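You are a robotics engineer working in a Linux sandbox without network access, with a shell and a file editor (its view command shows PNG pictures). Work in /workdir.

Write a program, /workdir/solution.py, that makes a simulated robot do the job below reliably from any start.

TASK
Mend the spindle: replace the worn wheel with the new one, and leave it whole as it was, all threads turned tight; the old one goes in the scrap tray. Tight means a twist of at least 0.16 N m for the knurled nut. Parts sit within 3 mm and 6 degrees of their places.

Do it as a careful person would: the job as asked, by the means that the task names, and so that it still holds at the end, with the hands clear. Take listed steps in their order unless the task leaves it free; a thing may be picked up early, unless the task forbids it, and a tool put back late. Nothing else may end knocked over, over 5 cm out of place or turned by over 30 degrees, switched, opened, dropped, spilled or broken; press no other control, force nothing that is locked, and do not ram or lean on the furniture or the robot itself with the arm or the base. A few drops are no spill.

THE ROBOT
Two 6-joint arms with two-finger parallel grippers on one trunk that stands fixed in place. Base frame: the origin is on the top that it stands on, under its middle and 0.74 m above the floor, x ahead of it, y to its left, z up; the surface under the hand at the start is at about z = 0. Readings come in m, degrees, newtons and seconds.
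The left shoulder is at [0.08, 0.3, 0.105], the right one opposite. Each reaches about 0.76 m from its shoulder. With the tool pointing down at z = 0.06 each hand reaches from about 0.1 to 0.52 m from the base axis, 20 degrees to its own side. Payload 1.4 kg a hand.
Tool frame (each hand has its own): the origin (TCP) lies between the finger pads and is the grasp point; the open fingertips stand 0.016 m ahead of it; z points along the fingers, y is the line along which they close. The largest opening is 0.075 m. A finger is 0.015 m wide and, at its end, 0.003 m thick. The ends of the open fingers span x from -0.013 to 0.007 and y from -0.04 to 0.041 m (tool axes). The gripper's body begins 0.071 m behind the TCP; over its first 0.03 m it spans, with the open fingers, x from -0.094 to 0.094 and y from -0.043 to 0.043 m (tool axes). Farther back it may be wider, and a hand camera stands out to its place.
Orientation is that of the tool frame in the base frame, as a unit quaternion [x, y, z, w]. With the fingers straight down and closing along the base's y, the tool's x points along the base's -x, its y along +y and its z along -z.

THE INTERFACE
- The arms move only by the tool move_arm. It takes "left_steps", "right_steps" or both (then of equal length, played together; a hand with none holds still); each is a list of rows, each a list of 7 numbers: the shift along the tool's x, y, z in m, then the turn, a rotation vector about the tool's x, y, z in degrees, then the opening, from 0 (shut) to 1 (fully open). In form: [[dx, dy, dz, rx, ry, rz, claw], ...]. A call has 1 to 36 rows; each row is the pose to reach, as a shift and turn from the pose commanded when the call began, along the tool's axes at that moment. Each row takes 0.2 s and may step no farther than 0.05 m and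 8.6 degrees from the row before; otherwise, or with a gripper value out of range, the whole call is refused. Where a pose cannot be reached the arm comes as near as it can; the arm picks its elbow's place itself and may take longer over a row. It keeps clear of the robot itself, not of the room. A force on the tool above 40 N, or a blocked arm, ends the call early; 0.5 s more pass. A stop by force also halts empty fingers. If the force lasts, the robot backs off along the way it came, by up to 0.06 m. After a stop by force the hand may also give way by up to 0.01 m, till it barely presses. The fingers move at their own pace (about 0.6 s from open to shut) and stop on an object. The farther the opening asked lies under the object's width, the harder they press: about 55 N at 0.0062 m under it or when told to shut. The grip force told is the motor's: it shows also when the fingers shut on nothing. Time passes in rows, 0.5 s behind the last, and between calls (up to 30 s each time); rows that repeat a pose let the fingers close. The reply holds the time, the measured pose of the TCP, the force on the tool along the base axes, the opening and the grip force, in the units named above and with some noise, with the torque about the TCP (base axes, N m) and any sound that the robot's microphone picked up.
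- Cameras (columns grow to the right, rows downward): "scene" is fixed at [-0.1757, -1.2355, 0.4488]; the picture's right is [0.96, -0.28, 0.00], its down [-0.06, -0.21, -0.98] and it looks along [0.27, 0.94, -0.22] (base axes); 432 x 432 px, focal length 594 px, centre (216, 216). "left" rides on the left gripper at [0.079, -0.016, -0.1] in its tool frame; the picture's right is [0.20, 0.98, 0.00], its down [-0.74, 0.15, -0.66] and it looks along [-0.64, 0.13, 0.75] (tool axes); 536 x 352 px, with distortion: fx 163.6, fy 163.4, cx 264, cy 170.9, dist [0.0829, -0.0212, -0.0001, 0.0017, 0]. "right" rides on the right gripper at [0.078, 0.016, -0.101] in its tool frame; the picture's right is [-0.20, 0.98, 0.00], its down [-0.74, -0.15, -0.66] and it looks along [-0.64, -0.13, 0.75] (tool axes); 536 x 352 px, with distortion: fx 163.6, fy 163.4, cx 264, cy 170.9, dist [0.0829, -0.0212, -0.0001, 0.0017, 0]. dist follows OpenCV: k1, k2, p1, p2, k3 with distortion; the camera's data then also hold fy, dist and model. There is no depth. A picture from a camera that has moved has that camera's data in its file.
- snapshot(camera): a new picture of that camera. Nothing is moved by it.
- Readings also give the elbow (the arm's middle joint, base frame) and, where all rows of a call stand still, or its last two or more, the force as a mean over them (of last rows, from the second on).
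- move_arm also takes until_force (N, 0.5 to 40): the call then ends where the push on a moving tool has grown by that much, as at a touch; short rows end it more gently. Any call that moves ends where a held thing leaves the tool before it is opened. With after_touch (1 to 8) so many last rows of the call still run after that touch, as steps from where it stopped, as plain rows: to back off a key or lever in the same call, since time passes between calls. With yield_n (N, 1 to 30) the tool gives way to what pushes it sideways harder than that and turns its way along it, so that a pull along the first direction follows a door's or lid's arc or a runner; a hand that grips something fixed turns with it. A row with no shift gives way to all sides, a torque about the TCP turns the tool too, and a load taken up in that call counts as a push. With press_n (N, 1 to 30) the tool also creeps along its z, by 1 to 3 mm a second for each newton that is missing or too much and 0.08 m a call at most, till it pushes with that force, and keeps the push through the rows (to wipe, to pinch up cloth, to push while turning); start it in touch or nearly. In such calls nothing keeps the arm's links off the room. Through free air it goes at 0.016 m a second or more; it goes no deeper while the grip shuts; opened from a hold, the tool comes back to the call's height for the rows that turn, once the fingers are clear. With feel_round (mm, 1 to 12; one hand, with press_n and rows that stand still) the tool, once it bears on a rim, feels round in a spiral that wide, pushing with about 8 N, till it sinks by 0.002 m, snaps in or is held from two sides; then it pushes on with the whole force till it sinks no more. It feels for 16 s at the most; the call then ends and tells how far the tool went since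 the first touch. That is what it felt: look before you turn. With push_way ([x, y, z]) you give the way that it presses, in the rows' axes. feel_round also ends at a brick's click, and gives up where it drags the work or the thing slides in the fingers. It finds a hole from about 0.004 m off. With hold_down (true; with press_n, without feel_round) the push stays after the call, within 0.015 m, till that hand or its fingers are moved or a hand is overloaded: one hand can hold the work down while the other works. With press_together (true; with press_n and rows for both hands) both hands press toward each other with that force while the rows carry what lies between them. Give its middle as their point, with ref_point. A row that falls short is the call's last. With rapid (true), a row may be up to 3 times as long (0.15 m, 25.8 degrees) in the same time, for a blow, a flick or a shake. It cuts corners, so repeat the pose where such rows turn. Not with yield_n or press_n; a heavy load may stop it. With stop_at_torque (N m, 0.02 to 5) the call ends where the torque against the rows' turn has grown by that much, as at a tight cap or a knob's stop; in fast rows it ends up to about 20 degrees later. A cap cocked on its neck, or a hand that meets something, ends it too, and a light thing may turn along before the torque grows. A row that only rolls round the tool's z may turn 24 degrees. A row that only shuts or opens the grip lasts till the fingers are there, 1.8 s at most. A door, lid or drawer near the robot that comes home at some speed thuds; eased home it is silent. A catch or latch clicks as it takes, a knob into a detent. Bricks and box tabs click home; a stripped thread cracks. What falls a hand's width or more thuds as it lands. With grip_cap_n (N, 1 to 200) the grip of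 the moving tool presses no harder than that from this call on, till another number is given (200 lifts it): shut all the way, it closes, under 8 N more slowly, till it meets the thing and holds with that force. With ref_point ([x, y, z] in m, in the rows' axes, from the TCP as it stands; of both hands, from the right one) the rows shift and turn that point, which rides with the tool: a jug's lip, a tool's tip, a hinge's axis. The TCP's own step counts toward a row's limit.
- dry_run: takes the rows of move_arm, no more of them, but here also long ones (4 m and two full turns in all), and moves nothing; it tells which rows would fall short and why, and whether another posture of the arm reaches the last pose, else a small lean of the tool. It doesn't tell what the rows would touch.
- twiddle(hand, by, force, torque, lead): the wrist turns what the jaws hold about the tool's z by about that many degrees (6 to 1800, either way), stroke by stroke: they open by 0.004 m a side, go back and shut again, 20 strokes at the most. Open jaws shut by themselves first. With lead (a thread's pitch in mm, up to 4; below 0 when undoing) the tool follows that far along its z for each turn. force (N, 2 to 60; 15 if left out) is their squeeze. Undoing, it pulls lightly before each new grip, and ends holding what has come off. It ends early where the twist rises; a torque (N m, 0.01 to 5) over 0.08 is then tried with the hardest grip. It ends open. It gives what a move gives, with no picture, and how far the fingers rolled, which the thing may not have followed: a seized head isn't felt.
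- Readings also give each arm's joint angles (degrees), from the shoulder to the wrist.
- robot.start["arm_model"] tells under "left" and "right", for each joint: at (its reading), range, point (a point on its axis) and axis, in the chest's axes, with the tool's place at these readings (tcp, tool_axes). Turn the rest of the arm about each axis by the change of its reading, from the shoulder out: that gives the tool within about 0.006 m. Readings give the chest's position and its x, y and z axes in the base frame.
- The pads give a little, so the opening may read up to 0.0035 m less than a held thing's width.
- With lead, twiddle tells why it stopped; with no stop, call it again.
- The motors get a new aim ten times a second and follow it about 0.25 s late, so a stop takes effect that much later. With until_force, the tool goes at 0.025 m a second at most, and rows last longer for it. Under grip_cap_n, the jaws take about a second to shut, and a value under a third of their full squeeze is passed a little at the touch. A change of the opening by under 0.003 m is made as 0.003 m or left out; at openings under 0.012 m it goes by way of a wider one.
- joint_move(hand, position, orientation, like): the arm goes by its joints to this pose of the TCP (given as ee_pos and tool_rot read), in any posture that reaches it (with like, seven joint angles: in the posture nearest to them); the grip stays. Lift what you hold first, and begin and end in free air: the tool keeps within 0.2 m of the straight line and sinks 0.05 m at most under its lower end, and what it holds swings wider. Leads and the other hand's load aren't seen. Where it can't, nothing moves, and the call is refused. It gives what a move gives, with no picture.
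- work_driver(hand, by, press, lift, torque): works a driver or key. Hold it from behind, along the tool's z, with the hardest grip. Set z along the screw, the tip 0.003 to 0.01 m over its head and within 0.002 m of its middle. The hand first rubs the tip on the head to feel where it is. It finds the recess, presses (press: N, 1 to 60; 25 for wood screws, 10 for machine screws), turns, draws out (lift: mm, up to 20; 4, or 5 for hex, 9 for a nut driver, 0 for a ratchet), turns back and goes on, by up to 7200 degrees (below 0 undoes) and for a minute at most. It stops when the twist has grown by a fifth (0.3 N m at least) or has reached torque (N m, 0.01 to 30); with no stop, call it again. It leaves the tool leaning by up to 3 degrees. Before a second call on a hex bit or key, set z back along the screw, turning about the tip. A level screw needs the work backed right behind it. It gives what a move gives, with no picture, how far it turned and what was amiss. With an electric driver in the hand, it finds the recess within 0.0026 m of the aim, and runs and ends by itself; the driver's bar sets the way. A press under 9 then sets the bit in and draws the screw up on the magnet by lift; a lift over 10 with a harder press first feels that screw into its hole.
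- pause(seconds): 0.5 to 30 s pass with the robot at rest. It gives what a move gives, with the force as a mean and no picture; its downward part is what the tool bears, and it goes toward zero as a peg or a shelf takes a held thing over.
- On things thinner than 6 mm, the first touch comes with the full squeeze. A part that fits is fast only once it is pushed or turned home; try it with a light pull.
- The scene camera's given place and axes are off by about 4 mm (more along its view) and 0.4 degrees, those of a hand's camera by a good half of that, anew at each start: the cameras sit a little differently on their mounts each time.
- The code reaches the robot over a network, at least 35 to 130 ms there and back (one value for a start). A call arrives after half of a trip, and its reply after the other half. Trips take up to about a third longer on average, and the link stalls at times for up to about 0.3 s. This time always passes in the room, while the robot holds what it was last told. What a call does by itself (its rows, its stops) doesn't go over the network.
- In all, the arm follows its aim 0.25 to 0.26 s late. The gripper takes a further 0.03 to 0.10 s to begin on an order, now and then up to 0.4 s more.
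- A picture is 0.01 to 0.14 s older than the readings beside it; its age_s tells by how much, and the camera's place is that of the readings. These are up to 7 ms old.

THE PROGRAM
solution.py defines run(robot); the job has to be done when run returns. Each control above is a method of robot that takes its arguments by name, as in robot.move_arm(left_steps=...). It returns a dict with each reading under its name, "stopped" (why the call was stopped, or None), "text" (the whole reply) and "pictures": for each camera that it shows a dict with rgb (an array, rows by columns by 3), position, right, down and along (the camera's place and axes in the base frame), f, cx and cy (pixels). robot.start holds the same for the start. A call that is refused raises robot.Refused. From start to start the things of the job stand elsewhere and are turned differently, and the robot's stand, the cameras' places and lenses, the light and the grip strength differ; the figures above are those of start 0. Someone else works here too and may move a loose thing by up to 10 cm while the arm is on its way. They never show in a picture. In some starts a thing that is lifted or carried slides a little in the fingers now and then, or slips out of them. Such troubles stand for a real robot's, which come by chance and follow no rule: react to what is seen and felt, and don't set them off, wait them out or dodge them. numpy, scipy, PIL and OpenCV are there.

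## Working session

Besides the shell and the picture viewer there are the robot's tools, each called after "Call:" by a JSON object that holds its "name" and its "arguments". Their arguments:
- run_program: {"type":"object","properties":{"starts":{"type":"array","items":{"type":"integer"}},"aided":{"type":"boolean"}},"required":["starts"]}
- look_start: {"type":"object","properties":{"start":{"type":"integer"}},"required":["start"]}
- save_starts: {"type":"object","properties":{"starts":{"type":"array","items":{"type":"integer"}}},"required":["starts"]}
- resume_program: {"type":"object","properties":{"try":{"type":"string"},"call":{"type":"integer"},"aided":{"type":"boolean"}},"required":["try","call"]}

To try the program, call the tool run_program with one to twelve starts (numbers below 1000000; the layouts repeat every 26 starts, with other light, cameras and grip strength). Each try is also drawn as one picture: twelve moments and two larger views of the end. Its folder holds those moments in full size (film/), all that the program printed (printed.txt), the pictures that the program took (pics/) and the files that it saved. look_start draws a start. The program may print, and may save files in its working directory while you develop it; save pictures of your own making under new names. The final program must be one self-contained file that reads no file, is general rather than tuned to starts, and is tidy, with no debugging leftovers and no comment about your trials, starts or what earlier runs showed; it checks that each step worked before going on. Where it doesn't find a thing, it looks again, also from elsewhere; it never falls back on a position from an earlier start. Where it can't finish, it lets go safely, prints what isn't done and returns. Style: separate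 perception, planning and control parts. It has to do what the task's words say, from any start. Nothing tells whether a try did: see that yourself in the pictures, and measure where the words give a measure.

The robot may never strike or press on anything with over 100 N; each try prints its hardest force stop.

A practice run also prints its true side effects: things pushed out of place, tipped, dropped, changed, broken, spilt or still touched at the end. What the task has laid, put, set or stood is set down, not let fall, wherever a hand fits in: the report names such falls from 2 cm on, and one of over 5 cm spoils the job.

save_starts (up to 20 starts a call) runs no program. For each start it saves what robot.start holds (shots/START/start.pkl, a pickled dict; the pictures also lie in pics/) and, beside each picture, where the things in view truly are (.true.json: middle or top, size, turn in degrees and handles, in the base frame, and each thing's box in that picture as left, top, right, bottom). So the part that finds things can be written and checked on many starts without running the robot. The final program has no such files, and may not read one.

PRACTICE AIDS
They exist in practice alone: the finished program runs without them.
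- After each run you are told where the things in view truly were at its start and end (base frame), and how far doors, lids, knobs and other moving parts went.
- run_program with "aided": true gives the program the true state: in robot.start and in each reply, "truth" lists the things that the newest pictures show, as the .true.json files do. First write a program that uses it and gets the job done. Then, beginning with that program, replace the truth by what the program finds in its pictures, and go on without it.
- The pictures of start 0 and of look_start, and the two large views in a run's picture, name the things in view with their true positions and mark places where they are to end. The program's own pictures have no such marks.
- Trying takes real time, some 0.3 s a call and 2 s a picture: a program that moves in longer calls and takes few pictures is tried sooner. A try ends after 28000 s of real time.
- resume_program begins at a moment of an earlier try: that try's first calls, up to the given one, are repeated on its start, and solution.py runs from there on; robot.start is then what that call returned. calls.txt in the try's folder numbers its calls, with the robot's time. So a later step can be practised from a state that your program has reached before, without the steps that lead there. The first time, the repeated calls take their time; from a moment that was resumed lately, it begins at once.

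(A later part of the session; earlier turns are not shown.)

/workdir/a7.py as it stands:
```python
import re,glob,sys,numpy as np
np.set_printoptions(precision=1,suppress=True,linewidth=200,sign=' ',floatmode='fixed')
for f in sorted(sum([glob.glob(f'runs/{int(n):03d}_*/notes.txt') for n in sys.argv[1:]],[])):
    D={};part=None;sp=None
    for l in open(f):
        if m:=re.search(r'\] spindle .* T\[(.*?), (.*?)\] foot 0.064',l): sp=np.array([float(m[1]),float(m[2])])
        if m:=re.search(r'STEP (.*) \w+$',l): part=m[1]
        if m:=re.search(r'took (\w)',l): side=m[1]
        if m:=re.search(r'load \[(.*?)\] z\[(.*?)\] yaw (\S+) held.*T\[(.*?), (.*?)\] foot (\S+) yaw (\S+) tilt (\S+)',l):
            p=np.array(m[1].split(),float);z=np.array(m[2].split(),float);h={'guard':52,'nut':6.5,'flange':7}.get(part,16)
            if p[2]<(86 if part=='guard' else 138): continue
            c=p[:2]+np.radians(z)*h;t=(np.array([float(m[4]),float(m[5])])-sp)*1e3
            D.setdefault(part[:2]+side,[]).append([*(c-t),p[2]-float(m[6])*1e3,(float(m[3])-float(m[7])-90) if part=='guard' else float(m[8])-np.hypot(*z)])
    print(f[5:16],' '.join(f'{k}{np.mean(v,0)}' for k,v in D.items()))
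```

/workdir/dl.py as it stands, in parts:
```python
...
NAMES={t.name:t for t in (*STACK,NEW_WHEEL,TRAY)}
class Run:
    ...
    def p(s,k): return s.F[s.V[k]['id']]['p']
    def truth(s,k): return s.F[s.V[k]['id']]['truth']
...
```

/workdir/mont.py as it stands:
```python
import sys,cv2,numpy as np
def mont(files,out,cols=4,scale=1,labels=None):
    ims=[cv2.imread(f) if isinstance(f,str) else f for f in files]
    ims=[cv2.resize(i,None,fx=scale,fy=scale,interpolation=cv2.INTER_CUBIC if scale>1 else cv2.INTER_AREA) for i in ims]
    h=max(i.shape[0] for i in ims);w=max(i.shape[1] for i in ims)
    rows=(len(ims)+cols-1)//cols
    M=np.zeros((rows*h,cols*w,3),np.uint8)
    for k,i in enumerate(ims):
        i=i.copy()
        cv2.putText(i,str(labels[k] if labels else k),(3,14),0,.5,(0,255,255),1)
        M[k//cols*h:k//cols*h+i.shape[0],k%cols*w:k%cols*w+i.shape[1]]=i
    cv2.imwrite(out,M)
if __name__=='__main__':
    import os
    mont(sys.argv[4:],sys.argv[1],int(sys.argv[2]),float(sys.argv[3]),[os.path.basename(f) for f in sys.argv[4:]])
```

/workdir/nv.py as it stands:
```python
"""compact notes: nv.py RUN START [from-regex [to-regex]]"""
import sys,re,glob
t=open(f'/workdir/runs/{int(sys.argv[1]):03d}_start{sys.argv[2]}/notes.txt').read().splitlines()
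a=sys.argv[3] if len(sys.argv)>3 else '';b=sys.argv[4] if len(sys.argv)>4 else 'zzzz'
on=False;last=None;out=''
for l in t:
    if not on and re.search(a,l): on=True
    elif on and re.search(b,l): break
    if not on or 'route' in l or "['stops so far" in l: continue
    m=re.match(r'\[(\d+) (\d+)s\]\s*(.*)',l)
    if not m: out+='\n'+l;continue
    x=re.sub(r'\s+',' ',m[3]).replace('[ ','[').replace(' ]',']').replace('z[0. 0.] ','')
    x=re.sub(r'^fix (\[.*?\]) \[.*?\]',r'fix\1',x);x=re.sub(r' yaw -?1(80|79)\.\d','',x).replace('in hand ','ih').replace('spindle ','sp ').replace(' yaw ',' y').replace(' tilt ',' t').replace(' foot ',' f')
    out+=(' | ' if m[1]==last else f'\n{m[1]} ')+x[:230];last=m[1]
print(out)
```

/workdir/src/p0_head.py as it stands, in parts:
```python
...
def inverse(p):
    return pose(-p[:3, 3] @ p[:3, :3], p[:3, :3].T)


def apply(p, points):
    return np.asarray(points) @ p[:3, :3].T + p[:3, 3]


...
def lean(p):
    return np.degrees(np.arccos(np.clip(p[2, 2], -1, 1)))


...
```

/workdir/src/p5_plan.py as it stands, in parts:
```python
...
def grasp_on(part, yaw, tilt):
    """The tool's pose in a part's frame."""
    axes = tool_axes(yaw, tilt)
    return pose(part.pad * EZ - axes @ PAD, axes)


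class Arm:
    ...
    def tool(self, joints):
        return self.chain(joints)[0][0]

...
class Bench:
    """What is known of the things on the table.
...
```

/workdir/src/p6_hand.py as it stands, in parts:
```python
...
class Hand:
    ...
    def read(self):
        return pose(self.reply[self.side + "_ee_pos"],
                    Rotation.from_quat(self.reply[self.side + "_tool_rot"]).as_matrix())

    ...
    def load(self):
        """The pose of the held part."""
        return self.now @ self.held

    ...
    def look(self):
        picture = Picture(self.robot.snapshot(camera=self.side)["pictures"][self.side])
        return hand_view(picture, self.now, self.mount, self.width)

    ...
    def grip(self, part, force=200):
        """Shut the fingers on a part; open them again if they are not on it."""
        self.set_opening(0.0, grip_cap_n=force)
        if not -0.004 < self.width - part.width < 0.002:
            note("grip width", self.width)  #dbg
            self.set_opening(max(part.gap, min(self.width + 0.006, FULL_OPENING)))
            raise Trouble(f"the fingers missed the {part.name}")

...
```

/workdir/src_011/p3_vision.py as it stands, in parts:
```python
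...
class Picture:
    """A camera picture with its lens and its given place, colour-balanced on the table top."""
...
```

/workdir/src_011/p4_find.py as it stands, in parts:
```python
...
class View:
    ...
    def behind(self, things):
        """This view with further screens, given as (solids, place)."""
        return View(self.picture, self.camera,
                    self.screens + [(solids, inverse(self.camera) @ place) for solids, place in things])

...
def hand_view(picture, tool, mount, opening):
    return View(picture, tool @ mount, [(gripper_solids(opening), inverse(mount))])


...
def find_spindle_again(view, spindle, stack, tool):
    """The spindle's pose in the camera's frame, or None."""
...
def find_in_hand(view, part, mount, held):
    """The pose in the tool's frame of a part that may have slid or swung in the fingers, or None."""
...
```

Call:
{"name": "run_program", "arguments": {"starts": [5,6,7,8,9,10,12,14,16,19,21,22], "aided": true}}

```text
start 5: the program ran to its end; ended at 733 s after 408 calls; force stops 0; side effects: none; picture: runs/012_start5/film.png
truly, at the start (base frame, m): new wheel middle [0.192, -0.216, 0.016], turned 87.0 degrees; wheel flange middle [0.2, -0.07, 0.113], turned -90.0 degrees; wheel guard middle [0.2, -0.07, 0.117], turned -90.0 degrees; worn wheel middle [0.2, -0.07, 0.09], turned -90.0 degrees; leaflet middle [0.415, -0.074, 0.133], turned -89.0 degrees; scrap tray middle [0.193, 0.19, 0.015], turned -79.0 degrees; guide pillar middle [0.099, -0.595, 0.053], turned -90.0 degrees; die spring middle [0.245, -0.665, 0.015], turned -90.0 degrees; die bush middle [0.18, -0.65, 0.011], turned -90.0 degrees; guide pillar middle [0.051, -0.595, 0.053], turned -90.0 degrees; punch middle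 [0.099, -0.64, 0.034], turned -90.0 degrees; tumbler lid middle [0.22, 0.665, 0.011], turned -90.0 degrees
truly, at the end (base frame, m): new wheel middle [0.2, -0.07, 0.09], turned 68.0 degrees; wheel flange middle [0.2, -0.07, 0.113], turned -90.0 degrees; wheel guard middle [0.2, -0.07, 0.117], turned -90.0 degrees; worn wheel middle [0.194, 0.191, 0.02], turned -70.0 degrees; guide pillar middle [0.099, -0.595, 0.053], turned -90.0 degrees; guide pillar middle [0.051, -0.595, 0.053], turned -90.0 degrees; punch middle [0.099, -0.64, 0.034], turned -90.0 degrees; die bush middle [0.18, -0.65, 0.011], turned -90.0 degrees; die spring middle [0.245, -0.665, 0.015], turned -90.0 degrees; punch middle [0.051, -0.64, 0.034], turned -90.0 degrees; scrap tray middle [0.193, 0.19, 0.015], turned -79.0 degrees; white tool block middle [0.075, -0.67, 0.013], turned -90.0 degrees; leaflet middle [0.415, -0.074, 0.133], turned -89.0 degrees
The new wheel is on, the nut is tight, the guard is back and the worn wheel lies in the scrap tray.

start 6: the program ran to its end; ended at 730 s after 396 calls; force stops 0; side effects: none; picture: runs/012_start6/film.png
truly, at the start (base frame, m): new wheel middle [0.026, -0.131, 0.016], turned -56.0 degrees; wheel flange middle [0.2, 0.03, 0.113], turned -90.0 degrees; wheel guard middle [0.2, 0.03, 0.117], turned -90.0 degrees; knurled nut middle [0.2, 0.03, 0.127], turned -90.0 degrees; worn wheel middle [0.2, 0.03, 0.09], turned -90.0 degrees; scrap tray middle [0.241, 0.243, 0.015], turned -49.0 degrees; leaflet middle [0.487, -0.104, 0.133], turned -98.0 degrees; guide pillar middle [0.099, -0.495, 0.053], turned -90.0 degrees; die spring middle [0.245, -0.565, 0.015], turned -90.0 degrees; die bush middle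 [0.18, -0.55, 0.011], turned -90.0 degrees; guide pillar middle [0.051, -0.495, 0.053], turned -90.0 degrees; white tool block middle [0.075, -0.57, 0.013], turned -90.0 degrees; lid knob middle [0.15, 0.62, 0.01], turned -90.0 degrees
truly, at the end (base frame, m): new wheel middle [0.2, 0.03, 0.09], turned -66.0 degrees; wheel flange middle [0.2, 0.03, 0.113], turned -90.0 degrees; wheel guard middle [0.2, 0.03, 0.117], turned -90.0 degrees; knurled nut middle [0.2, 0.03, 0.127], turned -48.0 degrees; worn wheel middle [0.241, 0.246, 0.02], turned -31.0 degrees; guide pillar middle [0.099, -0.495, 0.053], turned -90.0 degrees; punch middle [0.099, -0.54, 0.034], turned -90.0 degrees; guide pillar middle [0.051, -0.495, 0.053], turned -90.0 degrees; die bush middle [0.18, -0.55, 0.011], turned -90.0 degrees; die spring middle [0.245, -0.565, 0.015], turned -90.0 degrees; punch middle [0.051, -0.54, 0.034], turned -90.0 degrees; lid knob middle [0.15, 0.62, 0.01], turned -90.0 degrees; white tool block middle [0.075, -0.57, 0.013], turned -90.0 degrees; scrap tray middle [0.241, 0.243, 0.015], turned -49.0 degrees; tumbler lid middle [0.22, 0.765, 0.011], turned -90.0 degrees; spring board middle [0.035, 0.725, 0.01], turned -90.0 degrees
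The new wheel is on, the nut is tight, the guard is back and the worn wheel lies in the scrap tray.

start 7: the program ran to its end; ended at 730 s after 406 calls; force stops 0; side effects: none; picture: runs/012_start7/film.png
truly, at the start (base frame, m): new wheel middle [0.168, -0.435, 0.016], turned -25.0 degrees; wheel flange middle [0.2, -0.17, 0.113], turned -90.0 degrees; wheel guard middle [0.2, -0.17, 0.117], turned -90.0 degrees; knurled nut middle [0.2, -0.17, 0.127], turned -90.0 degrees; worn wheel middle [0.2, -0.17, 0.09], turned -90.0 degrees; scrap top [0.215, 0.075, 0.004], turned -51.0 degrees; leaflet middle [0.459, -0.083, 0.133], turned -93.0 degrees; scrap tray middle [0.215, 0.075, 0.015], turned -51.0 degrees; tumbler lid middle [0.22, 0.565, 0.011], turned -90.0 degrees
truly, at the end (base frame, m): new wheel middle [0.2, -0.17, 0.09], turned 95.0 degrees; wheel guard middle [0.2, -0.17, 0.117], turned -90.0 degrees; worn wheel middle [0.217, 0.08, 0.02], turned -90.0 degrees; scrap top [0.215, 0.075, 0.004], turned -51.0 degrees; guide pillar middle [0.099, -0.695, 0.053], turned -90.0 degrees; guide pillar middle [0.051, -0.695, 0.053], turned -90.0 degrees; die bush middle [0.18, -0.75, 0.011], turned -90.0 degrees; punch middle [0.051, -0.74, 0.034], turned -90.0 degrees; die spring middle [0.245, -0.765, 0.015], turned -90.0 degrees; white tool block middle [0.075, -0.77, 0.013], turned -90.0 degrees; scrap tray middle [0.215, 0.075, 0.015], turned -51.0 degrees
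Trying again: the guard is not where it was.
The new wheel is on, the nut is tight, the guard is back and the worn wheel lies in the scrap tray.

start 8: the program ran to its end; ended at 710 s after 401 calls; force stops 0; side effects: none; picture: runs/012_start8/film.png
truly, at the start (base frame, m): new wheel middle [0.246, -0.272, 0.016], turned 173.0 degrees; wheel flange middle [0.2, -0.07, 0.113], turned -90.0 degrees; wheel guard middle [0.2, -0.07, 0.117], turned -90.0 degrees; worn wheel middle [0.2, -0.07, 0.09], turned -90.0 degrees; scrap top [0.186, 0.22, 0.004], turned -100.0 degrees; scrap tray middle [0.186, 0.22, 0.015], turned -100.0 degrees; leaflet middle [0.462, -0.077, 0.133], turned -91.0 degrees; die spring middle [0.245, -0.665, 0.015], turned -90.0 degrees; tumbler lid middle [0.22, 0.665, 0.011], turned -90.0 degrees; bowl nut middle [0.035, 0.52, 0.014], turned -90.0 degrees
truly, at the end (base frame, m): wheel flange middle [0.2, -0.07, 0.113], turned -90.0 degrees; wheel guard middle [0.2, -0.07, 0.117], turned -90.0 degrees; worn wheel middle [0.183, 0.199, 0.02], turned -99.0 degrees; guide pillar middle [0.099, -0.595, 0.053], turned -90.0 degrees; guide pillar middle [0.051, -0.595, 0.053], turned -90.0 degrees; bowl nut middle [0.035, 0.52, 0.014], turned -90.0 degrees; punch middle [0.099, -0.64, 0.034], turned -90.0 degrees; die bush middle [0.18, -0.65, 0.011], turned -90.0 degrees; tumbler lid middle [0.22, 0.665, 0.011], turned -90.0 degrees; thick washer middle [0.035, 0.585, 0.017], turned -90.0 degrees; scrap tray middle [0.186, 0.22, 0.015], turned -100.0 degrees; die spring middle [0.245, -0.665, 0.015], turned -90.0 degrees; punch middle [0.051, -0.64, 0.034], turned -90.0 degrees; coil spring middle [0.035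, 0.63, 0.027], turned -90.0 degrees; spring board middle [0.035, 0.625, 0.01], turned -90.0 degrees; white tool block middle [0.075, -0.67, 0.013], turned -90.0 degrees
Trying again: the guard is not where it was.
The new wheel is on, the nut is tight, the guard is back and the worn wheel lies in the scrap tray.

start 9: the program ran to its end; ended at 714 s after 405 calls; force stops 0; side effects: none; picture: runs/012_start9/film.png
truly, at the start (base frame, m): new wheel middle [0.118, -0.457, 0.016], turned -47.0 degrees; wheel flange middle [0.2, -0.17, 0.113], turned -90.0 degrees; wheel guard middle [0.2, -0.17, 0.117], turned -90.0 degrees; worn wheel middle [0.2, -0.17, 0.09], turned -90.0 degrees; leaflet middle [0.449, -0.185, 0.133], turned -93.0 degrees; scrap tray middle [0.283, 0.134, 0.015], turned -96.0 degrees; lid knob middle [0.15, 0.42, 0.01], turned -90.0 degrees; tumbler lid middle [0.22, 0.565, 0.011], turned -90.0 degrees; spring board middle [0.035, 0.525, 0.01], turned -90.0 degrees
truly, at the end (base frame, m): new wheel middle [0.2, -0.17, 0.09], turned 92.0 degrees; wheel flange middle [0.2, -0.17, 0.113], turned -92.0 degrees; wheel guard middle [0.2, -0.17, 0.117], turned -90.0 degrees; worn wheel middle [0.283, 0.14, 0.02], turned -80.0 degrees; scrap top [0.283, 0.134, 0.004], turned -96.0 degrees; lid knob middle [0.15, 0.42, 0.01], turned -90.0 degrees; spring board middle [0.035, 0.525, 0.01], turned -90.0 degrees; guide pillar middle [0.099, -0.695, 0.053], turned -90.0 degrees; guide pillar middle [0.051, -0.695, 0.053], turned -90.0 degrees; leaflet middle [0.449, -0.185, 0.133], turned -93.0 degrees; die bush middle [0.18, -0.75, 0.011], turned -90.0 degrees; scrap tray middle [0.283, 0.134, 0.015], turned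 -96.0 degrees; punch middle [0.051, -0.74, 0.034], turned -90.0 degrees; die spring middle [0.245, -0.765, 0.015], turned -90.0 degrees; white tool block middle [0.075, -0.77, 0.013], turned -90.0 degrees
The new wheel is on, the nut is tight, the guard is back and the worn wheel lies in the scrap tray.

start 10: the program ran to its end; ended at 706 s after 400 calls; force stops 0; side effects: none; picture: runs/012_start10/film.png
truly, at the start (base frame, m): new wheel middle [0.27, -0.081, 0.016], turned -167.0 degrees; wheel flange middle [0.2, 0.08, 0.113], turned -90.0 degrees; wheel guard middle [0.2, 0.08, 0.117], turned -90.0 degrees; knurled nut middle [0.2, 0.08, 0.127], turned -90.0 degrees; worn wheel middle [0.2, 0.08, 0.09], turned -90.0 degrees; scrap top [0.24, 0.309, 0.004], turned -72.0 degrees; scrap tray middle [0.24, 0.309, 0.015], turned -72.0 degrees; leaflet middle [0.459, 0.146, 0.133], turned -94.0 degrees; die spring middle [0.245, -0.515, 0.015], turned -90.0 degrees; guide pillar middle [0.099, -0.445, 0.053], turned -90.0 degrees; lid knob middle [0.15, 0.67, 0.01], turned -90.0 degrees
truly, at the end (base frame, m): new wheel middle [0.2, 0.08, 0.09], turned 173.0 degrees; wheel flange middle [0.2, 0.08, 0.113], turned -85.0 degrees; wheel guard middle [0.2, 0.08, 0.117], turned -90.0 degrees; knurled nut middle [0.2, 0.08, 0.127], turned -48.0 degrees; worn wheel middle [0.24, 0.311, 0.02], turned 0.0 degrees; scrap top [0.24, 0.309, 0.004], turned -72.0 degrees; guide pillar middle [0.099, -0.445, 0.053], turned -90.0 degrees; punch middle [0.099, -0.49, 0.034], turned -90.0 degrees; die bush middle [0.18, -0.5, 0.011], turned -90.0 degrees; guide pillar middle [0.051, -0.445, 0.053], turned -90.0 degrees; die spring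 middle [0.245, -0.515, 0.015], turned -90.0 degrees; punch middle [0.051, -0.49, 0.034], turned -90.0 degrees; white tool block middle [0.075, -0.52, 0.013], turned -90.0 degrees; scrap tray middle [0.24, 0.309, 0.015], turned -72.0 degrees; lid knob middle [0.15, 0.67, 0.01], turned -90.0 degrees; bowl nut middle [0.035, 0.67, 0.014], turned -90.0 degrees
The new wheel is on, the nut is tight, the guard is back and the worn wheel lies in the scrap tray.

start 12: the program ran to its end; ended at 737 s after 425 calls; force stops 0; side effects: none; picture: runs/012_start12/film.png
truly, at the start (base frame, m): new wheel middle [0.173, -0.482, 0.016], turned 146.0 degrees; wheel guard middle [0.2, -0.17, 0.117], turned -90.0 degrees; worn wheel middle [0.2, -0.17, 0.09], turned -90.0 degrees; scrap top [0.149, 0.059, 0.004], turned -86.0 degrees; leaflet middle [0.427, -0.105, 0.133], turned -88.0 degrees; tumbler lid middle [0.22, 0.565, 0.011], turned -90.0 degrees; scrap tray middle [0.149, 0.059, 0.015], turned -86.0 degrees
truly, at the end (base frame, m): new wheel middle [0.2, -0.17, 0.09], turned -108.0 degrees; wheel guard middle [0.2, -0.17, 0.117], turned -90.0 degrees; worn wheel middle [0.15, 0.064, 0.02], turned -64.0 degrees; scrap top [0.149, 0.059, 0.004], turned -86.0 degrees; guide pillar middle [0.099, -0.695, 0.053], turned -90.0 degrees; guide pillar middle [0.051, -0.695, 0.053], turned -90.0 degrees; punch middle [0.099, -0.74, 0.034], turned -90.0 degrees; die bush middle [0.18, -0.75, 0.011], turned -90.0 degrees; punch middle [0.051, -0.74, 0.034], turned -90.0 degrees; die spring middle [0.245, -0.765, 0.015], turned -90.0 degrees; leaflet middle [0.427, -0.105, 0.133], turned -88.0 degrees; white tool block middle [0.075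, -0.77, 0.013], turned -90.0 degrees; scrap tray middle [0.149, 0.059, 0.015], turned -86.0 degrees
Trying again: the flange slipped out of the fingers.
Trying again: the nut slipped out of the fingers.
The new wheel is on, the nut is tight, the guard is back and the worn wheel lies in the scrap tray.

start 14: the program ran to its end; ended at 738 s after 411 calls; force stops 0; side effects: none; picture: runs/012_start14/film.png
truly, at the start (base frame, m): new wheel middle [0.225, -0.373, 0.016], turned -88.0 degrees; wheel flange middle [0.2, -0.17, 0.113], turned -90.0 degrees; wheel guard middle [0.2, -0.17, 0.117], turned -90.0 degrees; worn wheel middle [0.2, -0.17, 0.09], turned -90.0 degrees; scrap top [0.163, 0.1, 0.004], turned -96.0 degrees; leaflet middle [0.429, -0.143, 0.133], turned -91.0 degrees; scrap tray middle [0.163, 0.1, 0.015], turned -96.0 degrees; tumbler lid middle [0.22, 0.565, 0.011], turned -90.0 degrees
truly, at the end (base frame, m): new wheel middle [0.2, -0.17, 0.09], turned -15.0 degrees; wheel guard middle [0.2, -0.17, 0.117], turned -90.0 degrees; worn wheel middle [0.163, 0.106, 0.02], turned -60.0 degrees; guide pillar middle [0.099, -0.695, 0.053], turned -90.0 degrees; guide pillar middle [0.051, -0.695, 0.053], turned -90.0 degrees; die bush middle [0.18, -0.75, 0.011], turned -90.0 degrees; punch middle [0.051, -0.74, 0.034], turned -90.0 degrees; die spring middle [0.245, -0.765, 0.015], turned -90.0 degrees; leaflet middle [0.429, -0.143, 0.133], turned -91.0 degrees; scrap tray middle [0.163, 0.1, 0.015], turned -96.0 degrees; white tool block middle [0.075, -0.77, 0.013], turned -90.0 degrees
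Trying again: the new wheel slipped out of the fingers.
The new wheel is on, the nut is tight, the guard is back and the worn wheel lies in the scrap tray.

start 16: the program ran to its end; ended at 797 s after 409 calls; force stops 0; side effects: none; picture: runs/012_start16/film.png
truly, at the start (base frame, m): new wheel middle [0.151, -0.248, 0.016], turned 80.0 degrees; wheel flange middle [0.15, -0.02, 0.113], turned -90.0 degrees; wheel guard middle [0.15, -0.02, 0.117], turned -90.0 degrees; worn wheel middle [0.15, -0.02, 0.09], turned -90.0 degrees; scrap top [0.267, 0.262, 0.004], turned -51.0 degrees; scrap tray middle [0.267, 0.262, 0.015], turned -51.0 degrees; leaflet middle [0.361, -0.112, 0.133], turned -96.0 degrees; guide pillar middle [0.049, -0.545, 0.053], turned -90.0 degrees; white tool block middle [0.025, -0.62, 0.013], turned -90.0 degrees
truly, at the end (base frame, m): new wheel middle [0.15, -0.02, 0.09], turned 140.0 degrees; wheel flange middle [0.15, -0.02, 0.113], turned -89.0 degrees; wheel guard middle [0.15, -0.02, 0.117], turned -90.0 degrees; worn wheel middle [0.271, 0.267, 0.02], turned -29.0 degrees; scrap top [0.267, 0.262, 0.004], turned -51.0 degrees; guide pillar middle [0.049, -0.545, 0.053], turned -90.0 degrees; die spring middle [0.195, -0.615, 0.015], turned -90.0 degrees; die bush middle [0.13, -0.6, 0.011], turned -90.0 degrees; guide pillar middle [0.001, -0.545, 0.053], turned -90.0 degrees; punch middle [0.049, -0.59, 0.034], turned -90.0 degrees; scrap tray middle [0.267, 0.262, 0.015], turned -51.0 degrees; punch middle [0.001, -0.59, 0.034], turned -90.0 degrees; white tool block middle [0.025, -0.62, 0.013], turned -90.0 degrees; leaflet middle [0.361, -0.112, 0.133], turned -96.0 degrees
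Trying again: the guard is not where it was.
The new wheel is on, the nut is tight, the guard is back and the worn wheel lies in the scrap tray.

start 19: the program ran to its end; ended at 698 s after 400 calls; force stops 0; side effects: none; picture: runs/012_start19/film.png
truly, at the start (base frame, m): new wheel middle [0.094, -0.094, 0.016], turned -157.0 degrees; wheel flange middle [0.2, -0.07, 0.113], turned -90.0 degrees; wheel guard middle [0.2, -0.07, 0.117], turned -90.0 degrees; knurled nut middle [0.2, -0.07, 0.127], turned -90.0 degrees; worn wheel middle [0.2, -0.07, 0.09], turned -90.0 degrees; scrap tray middle [0.231, 0.223, 0.015], turned -71.0 degrees; leaflet middle [0.49, 0.013, 0.133], turned -99.0 degrees; lid knob middle [0.15, 0.52, 0.01], turned -90.0 degrees; tumbler lid middle [0.22, 0.665, 0.011], turned -90.0 degrees; bowl nut middle [0.035, 0.52, 0.014], turned -90.0 degrees
truly, at the end (base frame, m): new wheel middle [0.2, -0.07, 0.09], turned 133.0 degrees; wheel flange middle [0.2, -0.07, 0.113], turned -90.0 degrees; wheel guard middle [0.2, -0.07, 0.117], turned -90.0 degrees; knurled nut middle [0.2, -0.07, 0.127], turned -48.0 degrees; lid knob middle [0.15, 0.52, 0.01], turned -90.0 degrees; guide pillar middle [0.099, -0.595, 0.053], turned -90.0 degrees; bowl nut middle [0.035, 0.52, 0.014], turned -90.0 degrees; guide pillar middle [0.051, -0.595, 0.053], turned -90.0 degrees; punch middle [0.099, -0.64, 0.034], turned -90.0 degrees; scrap tray middle [0.231, 0.223, 0.015], turned -71.0 degrees; die bush middle [0.18, -0.65, 0.011], turned -90.0 degrees; die spring middle [0.245, -0.665, 0.015], turned -90.0 degrees; tumbler lid middle [0.22, 0.665, 0.011], turned -90.0 degrees; punch middle [0.051, -0.64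, 0.034], turned -90.0 degrees; spring board middle [0.035, 0.625, 0.01], turned -90.0 degrees; white tool block middle [0.075, -0.67, 0.013], turned -90.0 degrees
The new wheel is on, the nut is tight, the guard is back and the worn wheel lies in the scrap tray.

start 21: the program ran to its end; ended at 726 s after 410 calls; force stops 0; side effects: none; picture: runs/012_start21/film.png
truly, at the start (base frame, m): new wheel middle [0.178, -0.221, 0.016], turned 87.0 degrees; wheel flange middle [0.2, -0.07, 0.113], turned -90.0 degrees; wheel guard middle [0.2, -0.07, 0.117], turned -90.0 degrees; knurled nut middle [0.2, -0.07, 0.127], turned -90.0 degrees; worn wheel middle [0.2, -0.07, 0.09], turned -90.0 degrees; leaflet middle [0.46, -0.167, 0.133], turned -74.0 degrees; scrap tray middle [0.217, 0.181, 0.015], turned -119.0 degrees; guide pillar middle [0.099, -0.595, 0.053], turned -90.0 degrees; die spring middle [0.245, -0.665, 0.015], turned -90.0 degrees; die bush middle [0.18, -0.65, 0.011], turned -90.0 degrees; guide pillar middle [0.051, -0.595, 0.053], turned -90.0 degrees; punch middle [0.099, -0.64, 0.034], turned -90.0 degrees; tumbler lid middle [0.22, 0.665, 0.011], turned -90.0 degrees; punch middle [0.051, -0.64, 0.034], turned -90.0 degrees
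truly, at the end (base frame, m): new wheel middle [0.2, -0.07, 0.09], turned 157.0 degrees; wheel flange middle [0.2, -0.07, 0.113], turned -90.0 degrees; wheel guard middle [0.2, -0.07, 0.117], turned -90.0 degrees; knurled nut middle [0.2, -0.07, 0.127], turned -44.0 degrees; worn wheel middle [0.219, 0.187, 0.02], turned -80.0 degrees; guide pillar middle [0.099, -0.595, 0.053], turned -90.0 degrees; guide pillar middle [0.051, -0.595, 0.053], turned -90.0 degrees; punch middle [0.099, -0.64, 0.034], turned -90.0 degrees; die bush middle [0.18, -0.65, 0.011], turned -90.0 degrees; die spring middle [0.245, -0.665, 0.015], turned -90.0 degrees; punch middle [0.051, -0.64, 0.034], turned -90.0 degrees; scrap tray middle [0.217, 0.181, 0.015], turned -119.0 degrees; white tool block middle [0.075, -0.67, 0.013], turned -90.0 degrees; leaflet middle [0.46, -0.167, 0.133], turned -74.0 degrees
Trying again: the nut slipped out of the fingers.
The new wheel is on, the nut is tight, the guard is back and the worn wheel lies in the scrap tray.

start 22: the program ran to its end; ended at 711 s after 405 calls; force stops 0; side effects: none; picture: runs/012_start22/film.png
truly, at the start (base frame, m): new wheel middle [0.183, -0.359, 0.016], turned -45.0 degrees; wheel flange middle [0.2, -0.17, 0.113], turned -90.0 degrees; wheel guard middle [0.2, -0.17, 0.117], turned -90.0 degrees; worn wheel middle [0.2, -0.17, 0.09], turned -90.0 degrees; scrap top [0.183, 0.056, 0.004], turned -91.0 degrees; leaflet middle [0.446, -0.204, 0.133], turned -90.0 degrees; scrap tray middle [0.183, 0.056, 0.015], turned -91.0 degrees; tumbler lid middle [0.22, 0.565, 0.011], turned -90.0 degrees
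truly, at the end (base frame, m): new wheel middle [0.2, -0.17, 0.09], turned 65.0 degrees; wheel flange middle [0.2, -0.17, 0.113], turned -92.0 degrees; wheel guard middle [0.2, -0.17, 0.117], turned -90.0 degrees; worn wheel middle [0.185, 0.058, 0.02], turned -98.0 degrees; scrap top [0.183, 0.056, 0.004], turned -91.0 degrees; guide pillar middle [0.099, -0.695, 0.053], turned -90.0 degrees; leaflet middle [0.446, -0.204, 0.133], turned -90.0 degrees; guide pillar middle [0.051, -0.695, 0.053], turned -90.0 degrees; punch middle [0.099, -0.74, 0.034], turned -90.0 degrees; die bush middle [0.18, -0.75, 0.011], turned -90.0 degrees; die spring middle [0.245, -0.765, 0.015], turned -90.0 degrees; punch middle [0.051, -0.74, 0.034], turned -90.0 degrees; white tool block middle [0.075, -0.77, 0.013], turned -90.0 degrees; scrap tray middle [0.183, 0.056, 0.015], turned -91.0 degrees
The new wheel is on, the nut is tight, the guard is back and the worn wheel lies in the scrap tray.
```

```bash
cd /workdir && cat > sl.py <<'E'
from dl import *
import re
TN={"guard": "wheel guard", "nut": "knurled nut", "flange": "wheel flange"}
for f in sorted(sum([glob.glob(f'runs/{int(n):03d}_*/notes.txt') for n in sys.argv[1:]],[])):
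    t=open(f).read()
    for m in re.finditer(r'\[(\d+) \d+s\] TROUBLE the (.*) slipped',t):
        L=pickle.load(open(f.replace('notes.txt','log.pkl'),'rb'))['log'];k=int(m[1]);e=L[k];side='left' if 'left_steps' in e['kw'] else 'right'
        prev=next(x for x in L[k-1::-1] if side+'_ee_pos' in x['r']);tk=[x for x in re.finditer(r'\[(\d+) (\d+)s\] STEP (.*)',t) if int(x[1])<k][-1]
        g=next(x for x in L[k-1::-1] if 'grip_cap_n' in x['kw'])
        aft=next((y for x in L[k:] for y in x['r'].get('truth',[]) if x['name']=='snapshot' and y['name']==TN.get(m[2],m[2])),None)
        print(f[5:16],k,tk[3],'| grip',g['r'][side+'_ee_pos'],g['r']['clock'],'| from',prev['r'][side+'_ee_pos'],prev['r']['clock'],'| stop',e['r'][side+'_ee_pos'],e['r']['clock'],str(e['r']['stopped'])[:18],'| then',aft and (aft['centre'],aft['tilt']))
E
python3 sl.py 11 12; grep -c WIGGLE runs/012*/notes.txt | tr '\n' ' '; grep -h "STOP" runs/012*/notes.txt | grep -v "left the tool" | cut -c1-120 | sed 's/^\[[0-9]* [0-9]*s\]//; s/row [0-9]*//' | sort | uniq -c; for s in 7 8 16; do python3 nv.py 12 $s "STEP guard sp" "took" | cut -c1-330; done; python3 a7.py 12
```

```text
011_start0/ 195 new wheel spindle | grip [0.2278, -0.2935, 0.0254] 372.4 | from [0.2266, -0.2931, 0.064] 374.4 | stop [0.2689, -0.2955, 0.1502] 376.4 stopped in row 5 ( | then ([0.242, -0.295, 0.016], 0)
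012_start12 234 flange spindle | grip [0.0566, -0.5871, 0.0276] 407.4 | from [0.0566, -0.5871, 0.0276] 407.4 | stop [0.0564, -0.5859, 0.0629] 409.0 stopped in row 6 ( | then ([0.063, -0.571, 0.007], 0)
012_start12 274 nut spindle | grip [0.2894, -0.4076, 0.0192] 454.2 | from [0.2894, -0.4076, 0.0192] 454.2 | stop [0.2893, -0.4071, 0.0464] 455.6 stopped in row 5 ( | then ([0.289, -0.404, 0.007], 0)
012_start14 200 new wheel spindle | grip [0.221, -0.3687, 0.0211] 373.1 | from [0.2202, -0.3666, 0.0576] 375.2 | stop [0.2462, -0.3061, 0.114] 377.3 stopped in row 5 ( | then ([0.24, -0.342, 0.016], 0)
012_start21 255 nut spindle | grip [0.312, -0.3632, 0.0201] 432.8 | from [0.312, -0.3632, 0.0201] 432.8 | stop [0.3109, -0.3634, 0.0555] 434.5 stopped in row 6 ( | then ([0.312, -0.361, 0.007], 0)
runs/012_start10/notes.txt:0 runs/012_start12/notes.txt:0 runs/012_start14/notes.txt:0 runs/012_start16/notes.txt:1 runs/012_start19/notes.txt:0 runs/012_start21/notes.txt:0 runs/012_start22/notes.txt:0 runs/012_start5/notes.txt:0 runs/012_start6/notes.txt:1 runs/012_start7/notes.txt:0 runs/012_start8/notes.txt:0 runs/012_start9/notes.txt:0       2  STOP left stopped in  (left hand): the torque grew by the amount asked; the commanded pose is now the me
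      2  STOP right stopped in  (right hand): the torque grew by the amount asked; the commanded pose is now the
      8  STOP right stopped in  (right hand): the torque grew by the amount asked; the commanded pose is now the 

368 STEP guard spindle
370 find guard [('[336.5 -518.9 1.] y-67.8', 0.92, 213)] T[0.332, -0.517] f0.0 y-158 t0 | look at guard [401.8 -500.5 5.1] y-70.4 0.1 23 T[0.332, -0.517] f0.0 y-158 t0 | find guard [('[336.5 -518.9 1.] y-67.8', 0.92, 213)] T[0.332, -0.517] f0.0 y-158 t0 | TROUBLE the guard is not where it was | STEP guard spindle
372 find guard [('[336.1 -520.1 0.] y-66.9', 0.84, 174)] T[0.332, -0.517] f0.0 y-158 t0
374 look at guard [336.4 -519.1 0.8] y-67.1 0.85 227 T[0.332, -0.517] f0.0 y-158 t0
376 look at guard [337.7 -518.6 0.8] y-66.8 0.85 241 T[0.332, -0.517] f0.0 y-158 t0
382 ih[(0.88, 238)]

367 STEP guard spindle
369 find guard [('[317.5 -406.9 -1.1] y109.6', 0.9, 124)] T[0.328, -0.4] f0.0 y180 t0 | look at guard [329.8 -463. -2.1] y-91.8 0.02 5 T[0.328, -0.4] f0.0 y180 t0 | find guard [('[317.5 -406.9 -1.1] y109.6', 0.9, 124)] T[0.328, -0.4] f0.0 y180 t0 | TROUBLE the guard is not where it was | STEP guard spindle
371 find guard [('[317.7 -405.8 0.] y-89.5', 0.93, 172)] T[0.328, -0.4] f0.0 y180 t0
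373 look at guard [318.9 -405.9 -0.9] y-89.9 0.87 213 T[0.328, -0.4] f0.0 y180 t0
375 look at guard [319.1 -405.7 -0.9] y-90.0 0.84 232 T[0.328, -0.4] f0.0 y180 t0
379 ih[(0.88, 229)] | SLID [40. -0. 95.9] z[-24.2 0.] y-117.6 -> [39.9 -3.1 96.] z[-24.4 1.8] y-118.1

372 STEP guard spindle
374 look at guard [179.6 167.8 3.3] y24.8 0.04 14 T[0.203, 0.136] f0.0 y-75 t0 | find guard [('[218.6 139. 0.4] y14.8', 0.63, 135)] T[0.203, 0.136] f0.0 y-75 t0 | TROUBLE the guard is not where it was | STEP guard spindle
377 find guard [('[214.6 140.7 0.] y14.8', 0.87, 167)] T[0.203, 0.136] f0.0 y-75 t0
379 look at guard [216.4 140.4 -0.2] y15.1 0.81 179 T[0.203, 0.136] f0.0 y-75 t0
381 look at guard [215.4 139.5 -0.4] y14.9 0.85 235 T[0.203, 0.136] f0.0 y-75 t0
386 ih[(0.84, 216)]
012_start10 nel[-0.2  0.3  0.9  0.6] fll[ 0.5 -0.9  0.2 -0.3] nul[ 0.4 -0.8  0.2  1.8] gul[ 0.2 -0.2  1.1 -0.2]
012_start12 ner[ 0.2 -0.2  1.4  0.5] flr[ 0.8  0.8 -0.3 -0.3] nur[ 0.6  0.2  0.6  1.7] gur[ 0.2 -0.0  1.0  0.2]
012_start14 ner[ 0.2 -0.1  0.6 -0.1] flr[ 1.6  0.5 -0.0 -0.7] nur[ 0.2  0.1  0.6 -0.4] gur[ 0.6  0.1 -0.3  0.3]
012_start16 nel[-0.2  0.1  1.2  0.2] flr[-0.6 -1.1  4.0  4.8] nur[ 0.1  1.0  0.1  1.6] gul[ 0.6  0.2  0.7  0.3]
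012_start19 nel[-0.1  0.0  1.0  0.1] flr[-0.3 -0.6  1.2 -0.4] nur[ 0.4  0.5  0.7  1.4] gur[ 0.1  0.4  1.2 -0.4]
012_start21 ner[-0.1 -0.3  0.6  0.2] flr[ 0.9  0.4  0.4 -0.7] nur[ 0.4  0.7  0.3  1.0] gur[ 0.3  0.1  0.7  0.1]
012_start22 ner[ 0.8 -0.2  0.7  0.4] flr[ 0.9  0.6  0.2  0.4] nur[ 0.9  0.4  0.3  1.6] gur[ 0.2  0.2  0.5  0.8]
012_start5/ ner[-0.1 -0.3  0.4 -0.2] flr[ 0.5  0.8 -0.0  0.1] nur[ 0.4  0.5  0.4  1.0] gur[ 0.3  0.3  0.5 -0.2]
012_start6/ ner[-0.1 -0.4  0.5 -0.2] fll[-0.1 -0.3  0.9 -0.1] nul[ 1.2 -1.4 -0.0  3.4] gul[ 0.1 -0.6  0.5  0.4]
012_start7/ ner[ 0.7  0.2  0.6 -0.2] flr[ 1.5  1.2 -0.1  0.3] nur[ 0.3  0.5  0.4  1.4] gur[ 0.9  0.4 -0.0  0.5]
012_start8/ ner[-0.2 -0.3  0.7  0.4] flr[ 0.3  0.8  0.2 -0.4] nur[-0.1  0.5  0.8  1.5] gur[-0.1  0.5  0.7  0.0]
012_start9/ ner[ 0.3  0.2  0.6  0.7] flr[ 0.7  0.4 -0.1  0.6] nur[ 0.3  0.0  0.7  1.4] gur[ 0.4 -0.3  0.8  0.4]
```

```bash
cd /workdir && python3 nv.py 12 16 "STEP flange sp" "STEP nut" | cut -c1-250; python3 nv.py 12 6 "STEP nut sp" "stroke 1" | cut -c1-250; grep -B3 -A2 WIGGLE runs/012_start6/notes.txt | cut -c1-150
```

```text
226 STEP flange spindle
229 look at flange [358.4 -399.6 -0.2] y-10.1 0.97 86 T[0.348, -0.396] f0.0 y-169 t0
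231 look at flange [359. -399.4 -0.8] y-10.1 0.98 88 T[0.348, -0.396] f0.0 y-169 t0
236 ih[(0.97, 76)] | took right 0.0245 [4.2 0.1 23.3] z[-17. 0.] T[0.347, -0.395] f0.033 y-169 t1
238 ih[(0.61, 50), (0.72, 60)] | SLID [4.2 0.1 23.3] z[-17. 0.] -> [4. 0.1 23.5] z[-8.7 -0.1] | sp 0.91 238 | fix[0.5 -0.2 -0.2] load [1.1 -3. 152.7] z[-2.5 -7.3] y69.7 held [4. 0.1 23.5] z[-8.7 -0.1] T[0.151, -0.023] f0.151 y-89 t1
240 ih[(0.78, 64)] | sp 0.9 231 | fix[0.3 0.9 0.1] load [0.6 -0.8 147.6] z[-0.2 0.1] y69.8 held [4.5 0.2 23.1] z[-8.8 -0.1] T[0.151, -0.02] f0.143 y-89 t9
242 ih[(0.77, 63)] | sp 0.91 234 | fix[-0.2 -0.2 -0.3] load [0.4 0.5 146.1] z[-0.2 0.] y69.8 held [4.7 0.2 22.9] z[-9. -0.1] T[0.151, -0.018] f0.141 y-89 t9
244 ih[(0.74, 61)] | sp 0.92 235 | fix[0. 0.2 0.2] load [-0.1 -0.3 140.8] z[-0. 0.6] y69.9 held [4.8 0.3 22.8] z[-9.1 -0.1] T[0.151, -0.019] f0.136 y-89 t9
247 in 0.1223 [-0.3 -1.2 120.9] z[0.3 0.8] y69.9 [0.3, 0.5, 0.6]
248 in 0.1119 [-0.1 -0.8 115.3] z[0.1 0.2] y69.9 [1.6, 0.6, 2.3]
249 in 0.1063 [-0.1 -0.7 109.9] z[0.1 0.2] y69.9 [0.2, -0.1, 4.1]
250 in 0.101 [0.3 -0.5 109.5] z[-0. -0.1] y69.9 [-0.5, -0.2, 4.9]
251 ih[(0.6, 48), (0.66, 51)] | SLID [4.8 0.3 22.8] z[-9.1 -0.1] -> [5. 0.1 23.] z[-18.6 -0.7] | sp 0.92 237 | fix[-1.2 -0.8 0.] load [-0.7 -1.4 109.4] z[3.7 8.7] y69.9 held [5. 0.1 23.] z[-18.6 -0.7] T[0.15, -0.019] f0.105 y-89 t8 | WIGGLE 0.003
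253 in 0.101 [-1. -0.1 107.3] z[0.3 -0.2] y69.8 [0.3, 0.8, 6.3]
254 ih[(0.86, 68)] | sp 0.91 226 | fix[0.6 -1. -0.3] load [-0.6 -1.1 107.4] z[0.1 -0.6] y69.7 held [4.8 0.2 22.7] z[-18.1 -0.6] T[0.15, -0.02] f0.106 y-89 t1
258 sp 0.93 230 | fix[-0.1 0.9 0.2] | on sp flange 0.9 57 [-0.1 -0. 106.2] z[-0.2 0.7] y0.0 T[0.15, -0.02] f0.106 y-89 t0

253 STEP nut spindle
255 look at nut [416.7 251.2 -2.2] y-10.1 0.92 77 T[0.421, 0.252] f0.0 y3 t0
257 look at nut [416. 250.5 -3.] y-10.1 0.89 88 T[0.421, 0.252] f0.0 y3 t0
261 ih[(0.84, 53), (0.95, 62)] | SLID [1.2 0. 18.3] z[-11.9 0.] -> [-1.9 -0.8 22.9] z[-9.6 0.3] | took left 0.0318 [-1.9 -0.8 22.9] z[-9.6 0.3] T[0.419, 0.251] f0.033 y3 t1
263 ih[(0.94, 61)] | sp 0.95 238 | fix[-0.2 0. 0.4] load [0.5 1.9 153.] z[0.1 -0.3] y-59.0 held [-1.8 -0.8 23.2] z[-9.9 0.3] T[0.199, 0.033] f0.153 y-46 t4
265 ih[(0.91, 59)] | sp 0.95 237 | fix[0.1 -0.1 0.] load [1.5 0.3 148.7] z[0.3 -0.5] y-59.3 held [-1.9 -0.7 23.4] z[-10.2 0.3] T[0.2, 0.032] f0.149 y-46 t4
267 ih[(0.87, 57)] | sp 0.96 235 | fix[0.2 -0. -0.1] load [0.1 -0. 141.1] z[0.4 -0.8] y-59.3 held [-1.9 -0.8 23.3] z[-10.2 0.3] T[0.199, 0.031] f0.141 y-47 t4
269 ih[(0.86, 56)] | sp 0.96 231 | fix[-0.1 -0.3 0.2] load [-0.3 0.3 140.1] z[0.3 -0.7] y-59.3 held [-2.1 -0.8 23.4] z[-10.4 0.3] T[0.199, 0.032] f0.14 y-47 t4
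272 in 0.1262 [-0.4 -0.4 134.8] z[-0.4 1.] y-59.2 [0.1, 0.2, 5.5]
273 ih[(0.93, 60)] | sp 0.98 224 | fix[0. 0.4 0.1] load [-0.1 -0. 134.7] z[-0.4 0.7] y-59.3 held [-2.1 -0.6 23.7] z[-10.7 0.3] T[0.198, 0.032] f0.135 y-47 t2 | WIGGLE 0.003
275 in 0.124 [1.5 -1.6 128.4] z[-0.5 0.5] y-59.7 [0.5, -1.8, 3.8]
276 ih[(0.78, 52)] | sp 0.99 225 | fix[-0.1 0.1 -0.4] load [1.1 -1. 128.4] z[-0.8 1.1] y-59.6 held [-1.7 -0.7 23.2] z[-10. 0.3] T[0.2, 0.03] f0.129 y-46 t0
278 stroke 0 True 0.129 0.0318 [-0.1, -2.1, 3.6] [0.17, 0.26, 0.05]
281 sp 0.94 247 | fix[-1.9 -0.6 0.1] | on sp nut 0.78 78 [-0.1 -0.2 129.9] z[-1.1 0.1] y0.0 T[0.2, 0.03] f0.129 y-107 t0
[273 469s]     in hand [(0.93, 60)]
[273 469s]     spindle 0.98 224
[273 469s]   fix [0.  0.4 0.1] [-0.  -0.1 -0.1] load [ -0.1  -0.  134.7] z[-0.4  0.7] yaw -59.3 held [-2.1 -0.6 23.7] z[-10.7   0.3] yaw 180.0 T[0.198
[273 469s] WIGGLE 0.003
[275 475s]   in 0.124 [  1.5  -1.6 128.4] z[-0.5  0.5] yaw -59.7 [0.5, -1.8, 3.8]
[276 475s]     in hand [(0.78, 52)]
```

```bash
cd /workdir && cat > h1.py <<'E'
from dl import *
# collect held sequences on the way to the spindle
TN={"guard": "wheel guard", "nut": "knurled nut", "flange": "wheel flange"};D=[]
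for f in sorted(glob.glob('runs/009_*')+glob.glob('runs/011_*')+glob.glob('runs/012_*')):
    n,s=int(f[5:8]),int(f[14:]);R=Run(n,s);sp=next(np.array(f['truth']['wheel guard']['centre'][:2]) for f in R.F.values() if 'wheel guard' in f['truth']);cur=None
    for k,V in R.V.items():
        if V['part'] is None: cur=None;continue
        if cur is None or cur['part']!=V['part']: cur=dict(tag=(n,s,k),part=V['part'],sp=sp,v=[]);D.append(cur)
        if len(cur['v'])<6: cur['v'].append(dict(V=V,p=R.p(k),t=R.truth(k).get(TN.get(V['part'],V['part'])),k=k))
pickle.dump([d for d in D if len(d['v'])>3 and d['part'] in('nut','flange','new wheel')],open('hs.pkl','wb'))
E
cat > h2.py <<'E'
from dl import *
for name in sys.argv[1:]:
  part=NAMES[name];A=[];out=[]
  for d in pickle.load(open('hs.pkl','rb')):
    if d['part']!=name: continue
    h=d['v'][0]['V']['held'];tilt=min(part.tilts,key=lambda t:abs(t+np.degrees(np.arcsin(h[0,2]))));held=inverse(grasp_on(part,0,tilt));r=[]
    for o in d['v']:
        V=o['V'];tool=V['camera']@inverse(V['mount']);v=hand_view(Picture(o['p']),tool,V['mount'],V['width']);t=o['t']
        h=find_in_hand(v,part,V['mount'],held);held=held if h is None else h
        if not t or np.linalg.norm(np.array(t['centre'][:2])-d['sp'])>.02 or t['foot_top_z'][0]<part.entry+.001: continue
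        R_=Run.__new__(Run);b=Bench();seen=find_spindle_again(v.behind([(part.solids,tool@held)]),V['spindle'],[(NAMES[n],x) for n,x in V['stack'].items()],tool)
        L=inverse(seen)@inverse(V['mount'])@held;c=apply(L,[0,0,part.height/2])
        r.append(np.array([*((c[:2]-(np.array(t['centre'][:2])-d['sp']))*1e3@L[:2,:2]),(c[2]-t['centre'][2])*1e3,t['tilt']-lean(L),h is None])*([1,-1,1,1,1] if V['id'][1]=='left' else 1))
    if r:
        A+=r;m=np.mean(r,0)
        if np.abs(m[:4]).max()>1.9 or m[4]: out.append(f"{d['tag']}{V['id'][1][0]}{m.round(1)}")
  print(name,len(A),np.mean(A,0).round(2),np.std(A,0).round(2),*out)
E
export OMP_NUM_THREADS=1; python3 h1.py; python3 h2.py nut & python3 h2.py flange; wait
```

```text
nut 98 [ 0.68 -0.1  -0.23  1.44  0.  ] [0.64 0.34 0.7  0.84 0.  ] (11, 6, 260)l[ 2.  -0.6 -1.9  3.2  0. ] (12, 6, 261)l[ 1.9 -0.3 -1.3  3.4  0. ]
flange 95 [ 0.65 -0.18  0.06  0.03  0.  ] [0.75 0.41 0.65 1.55 0.  ] (12, 16, 236)r[-1.1  0.   1.1  3.6  0. ]
```

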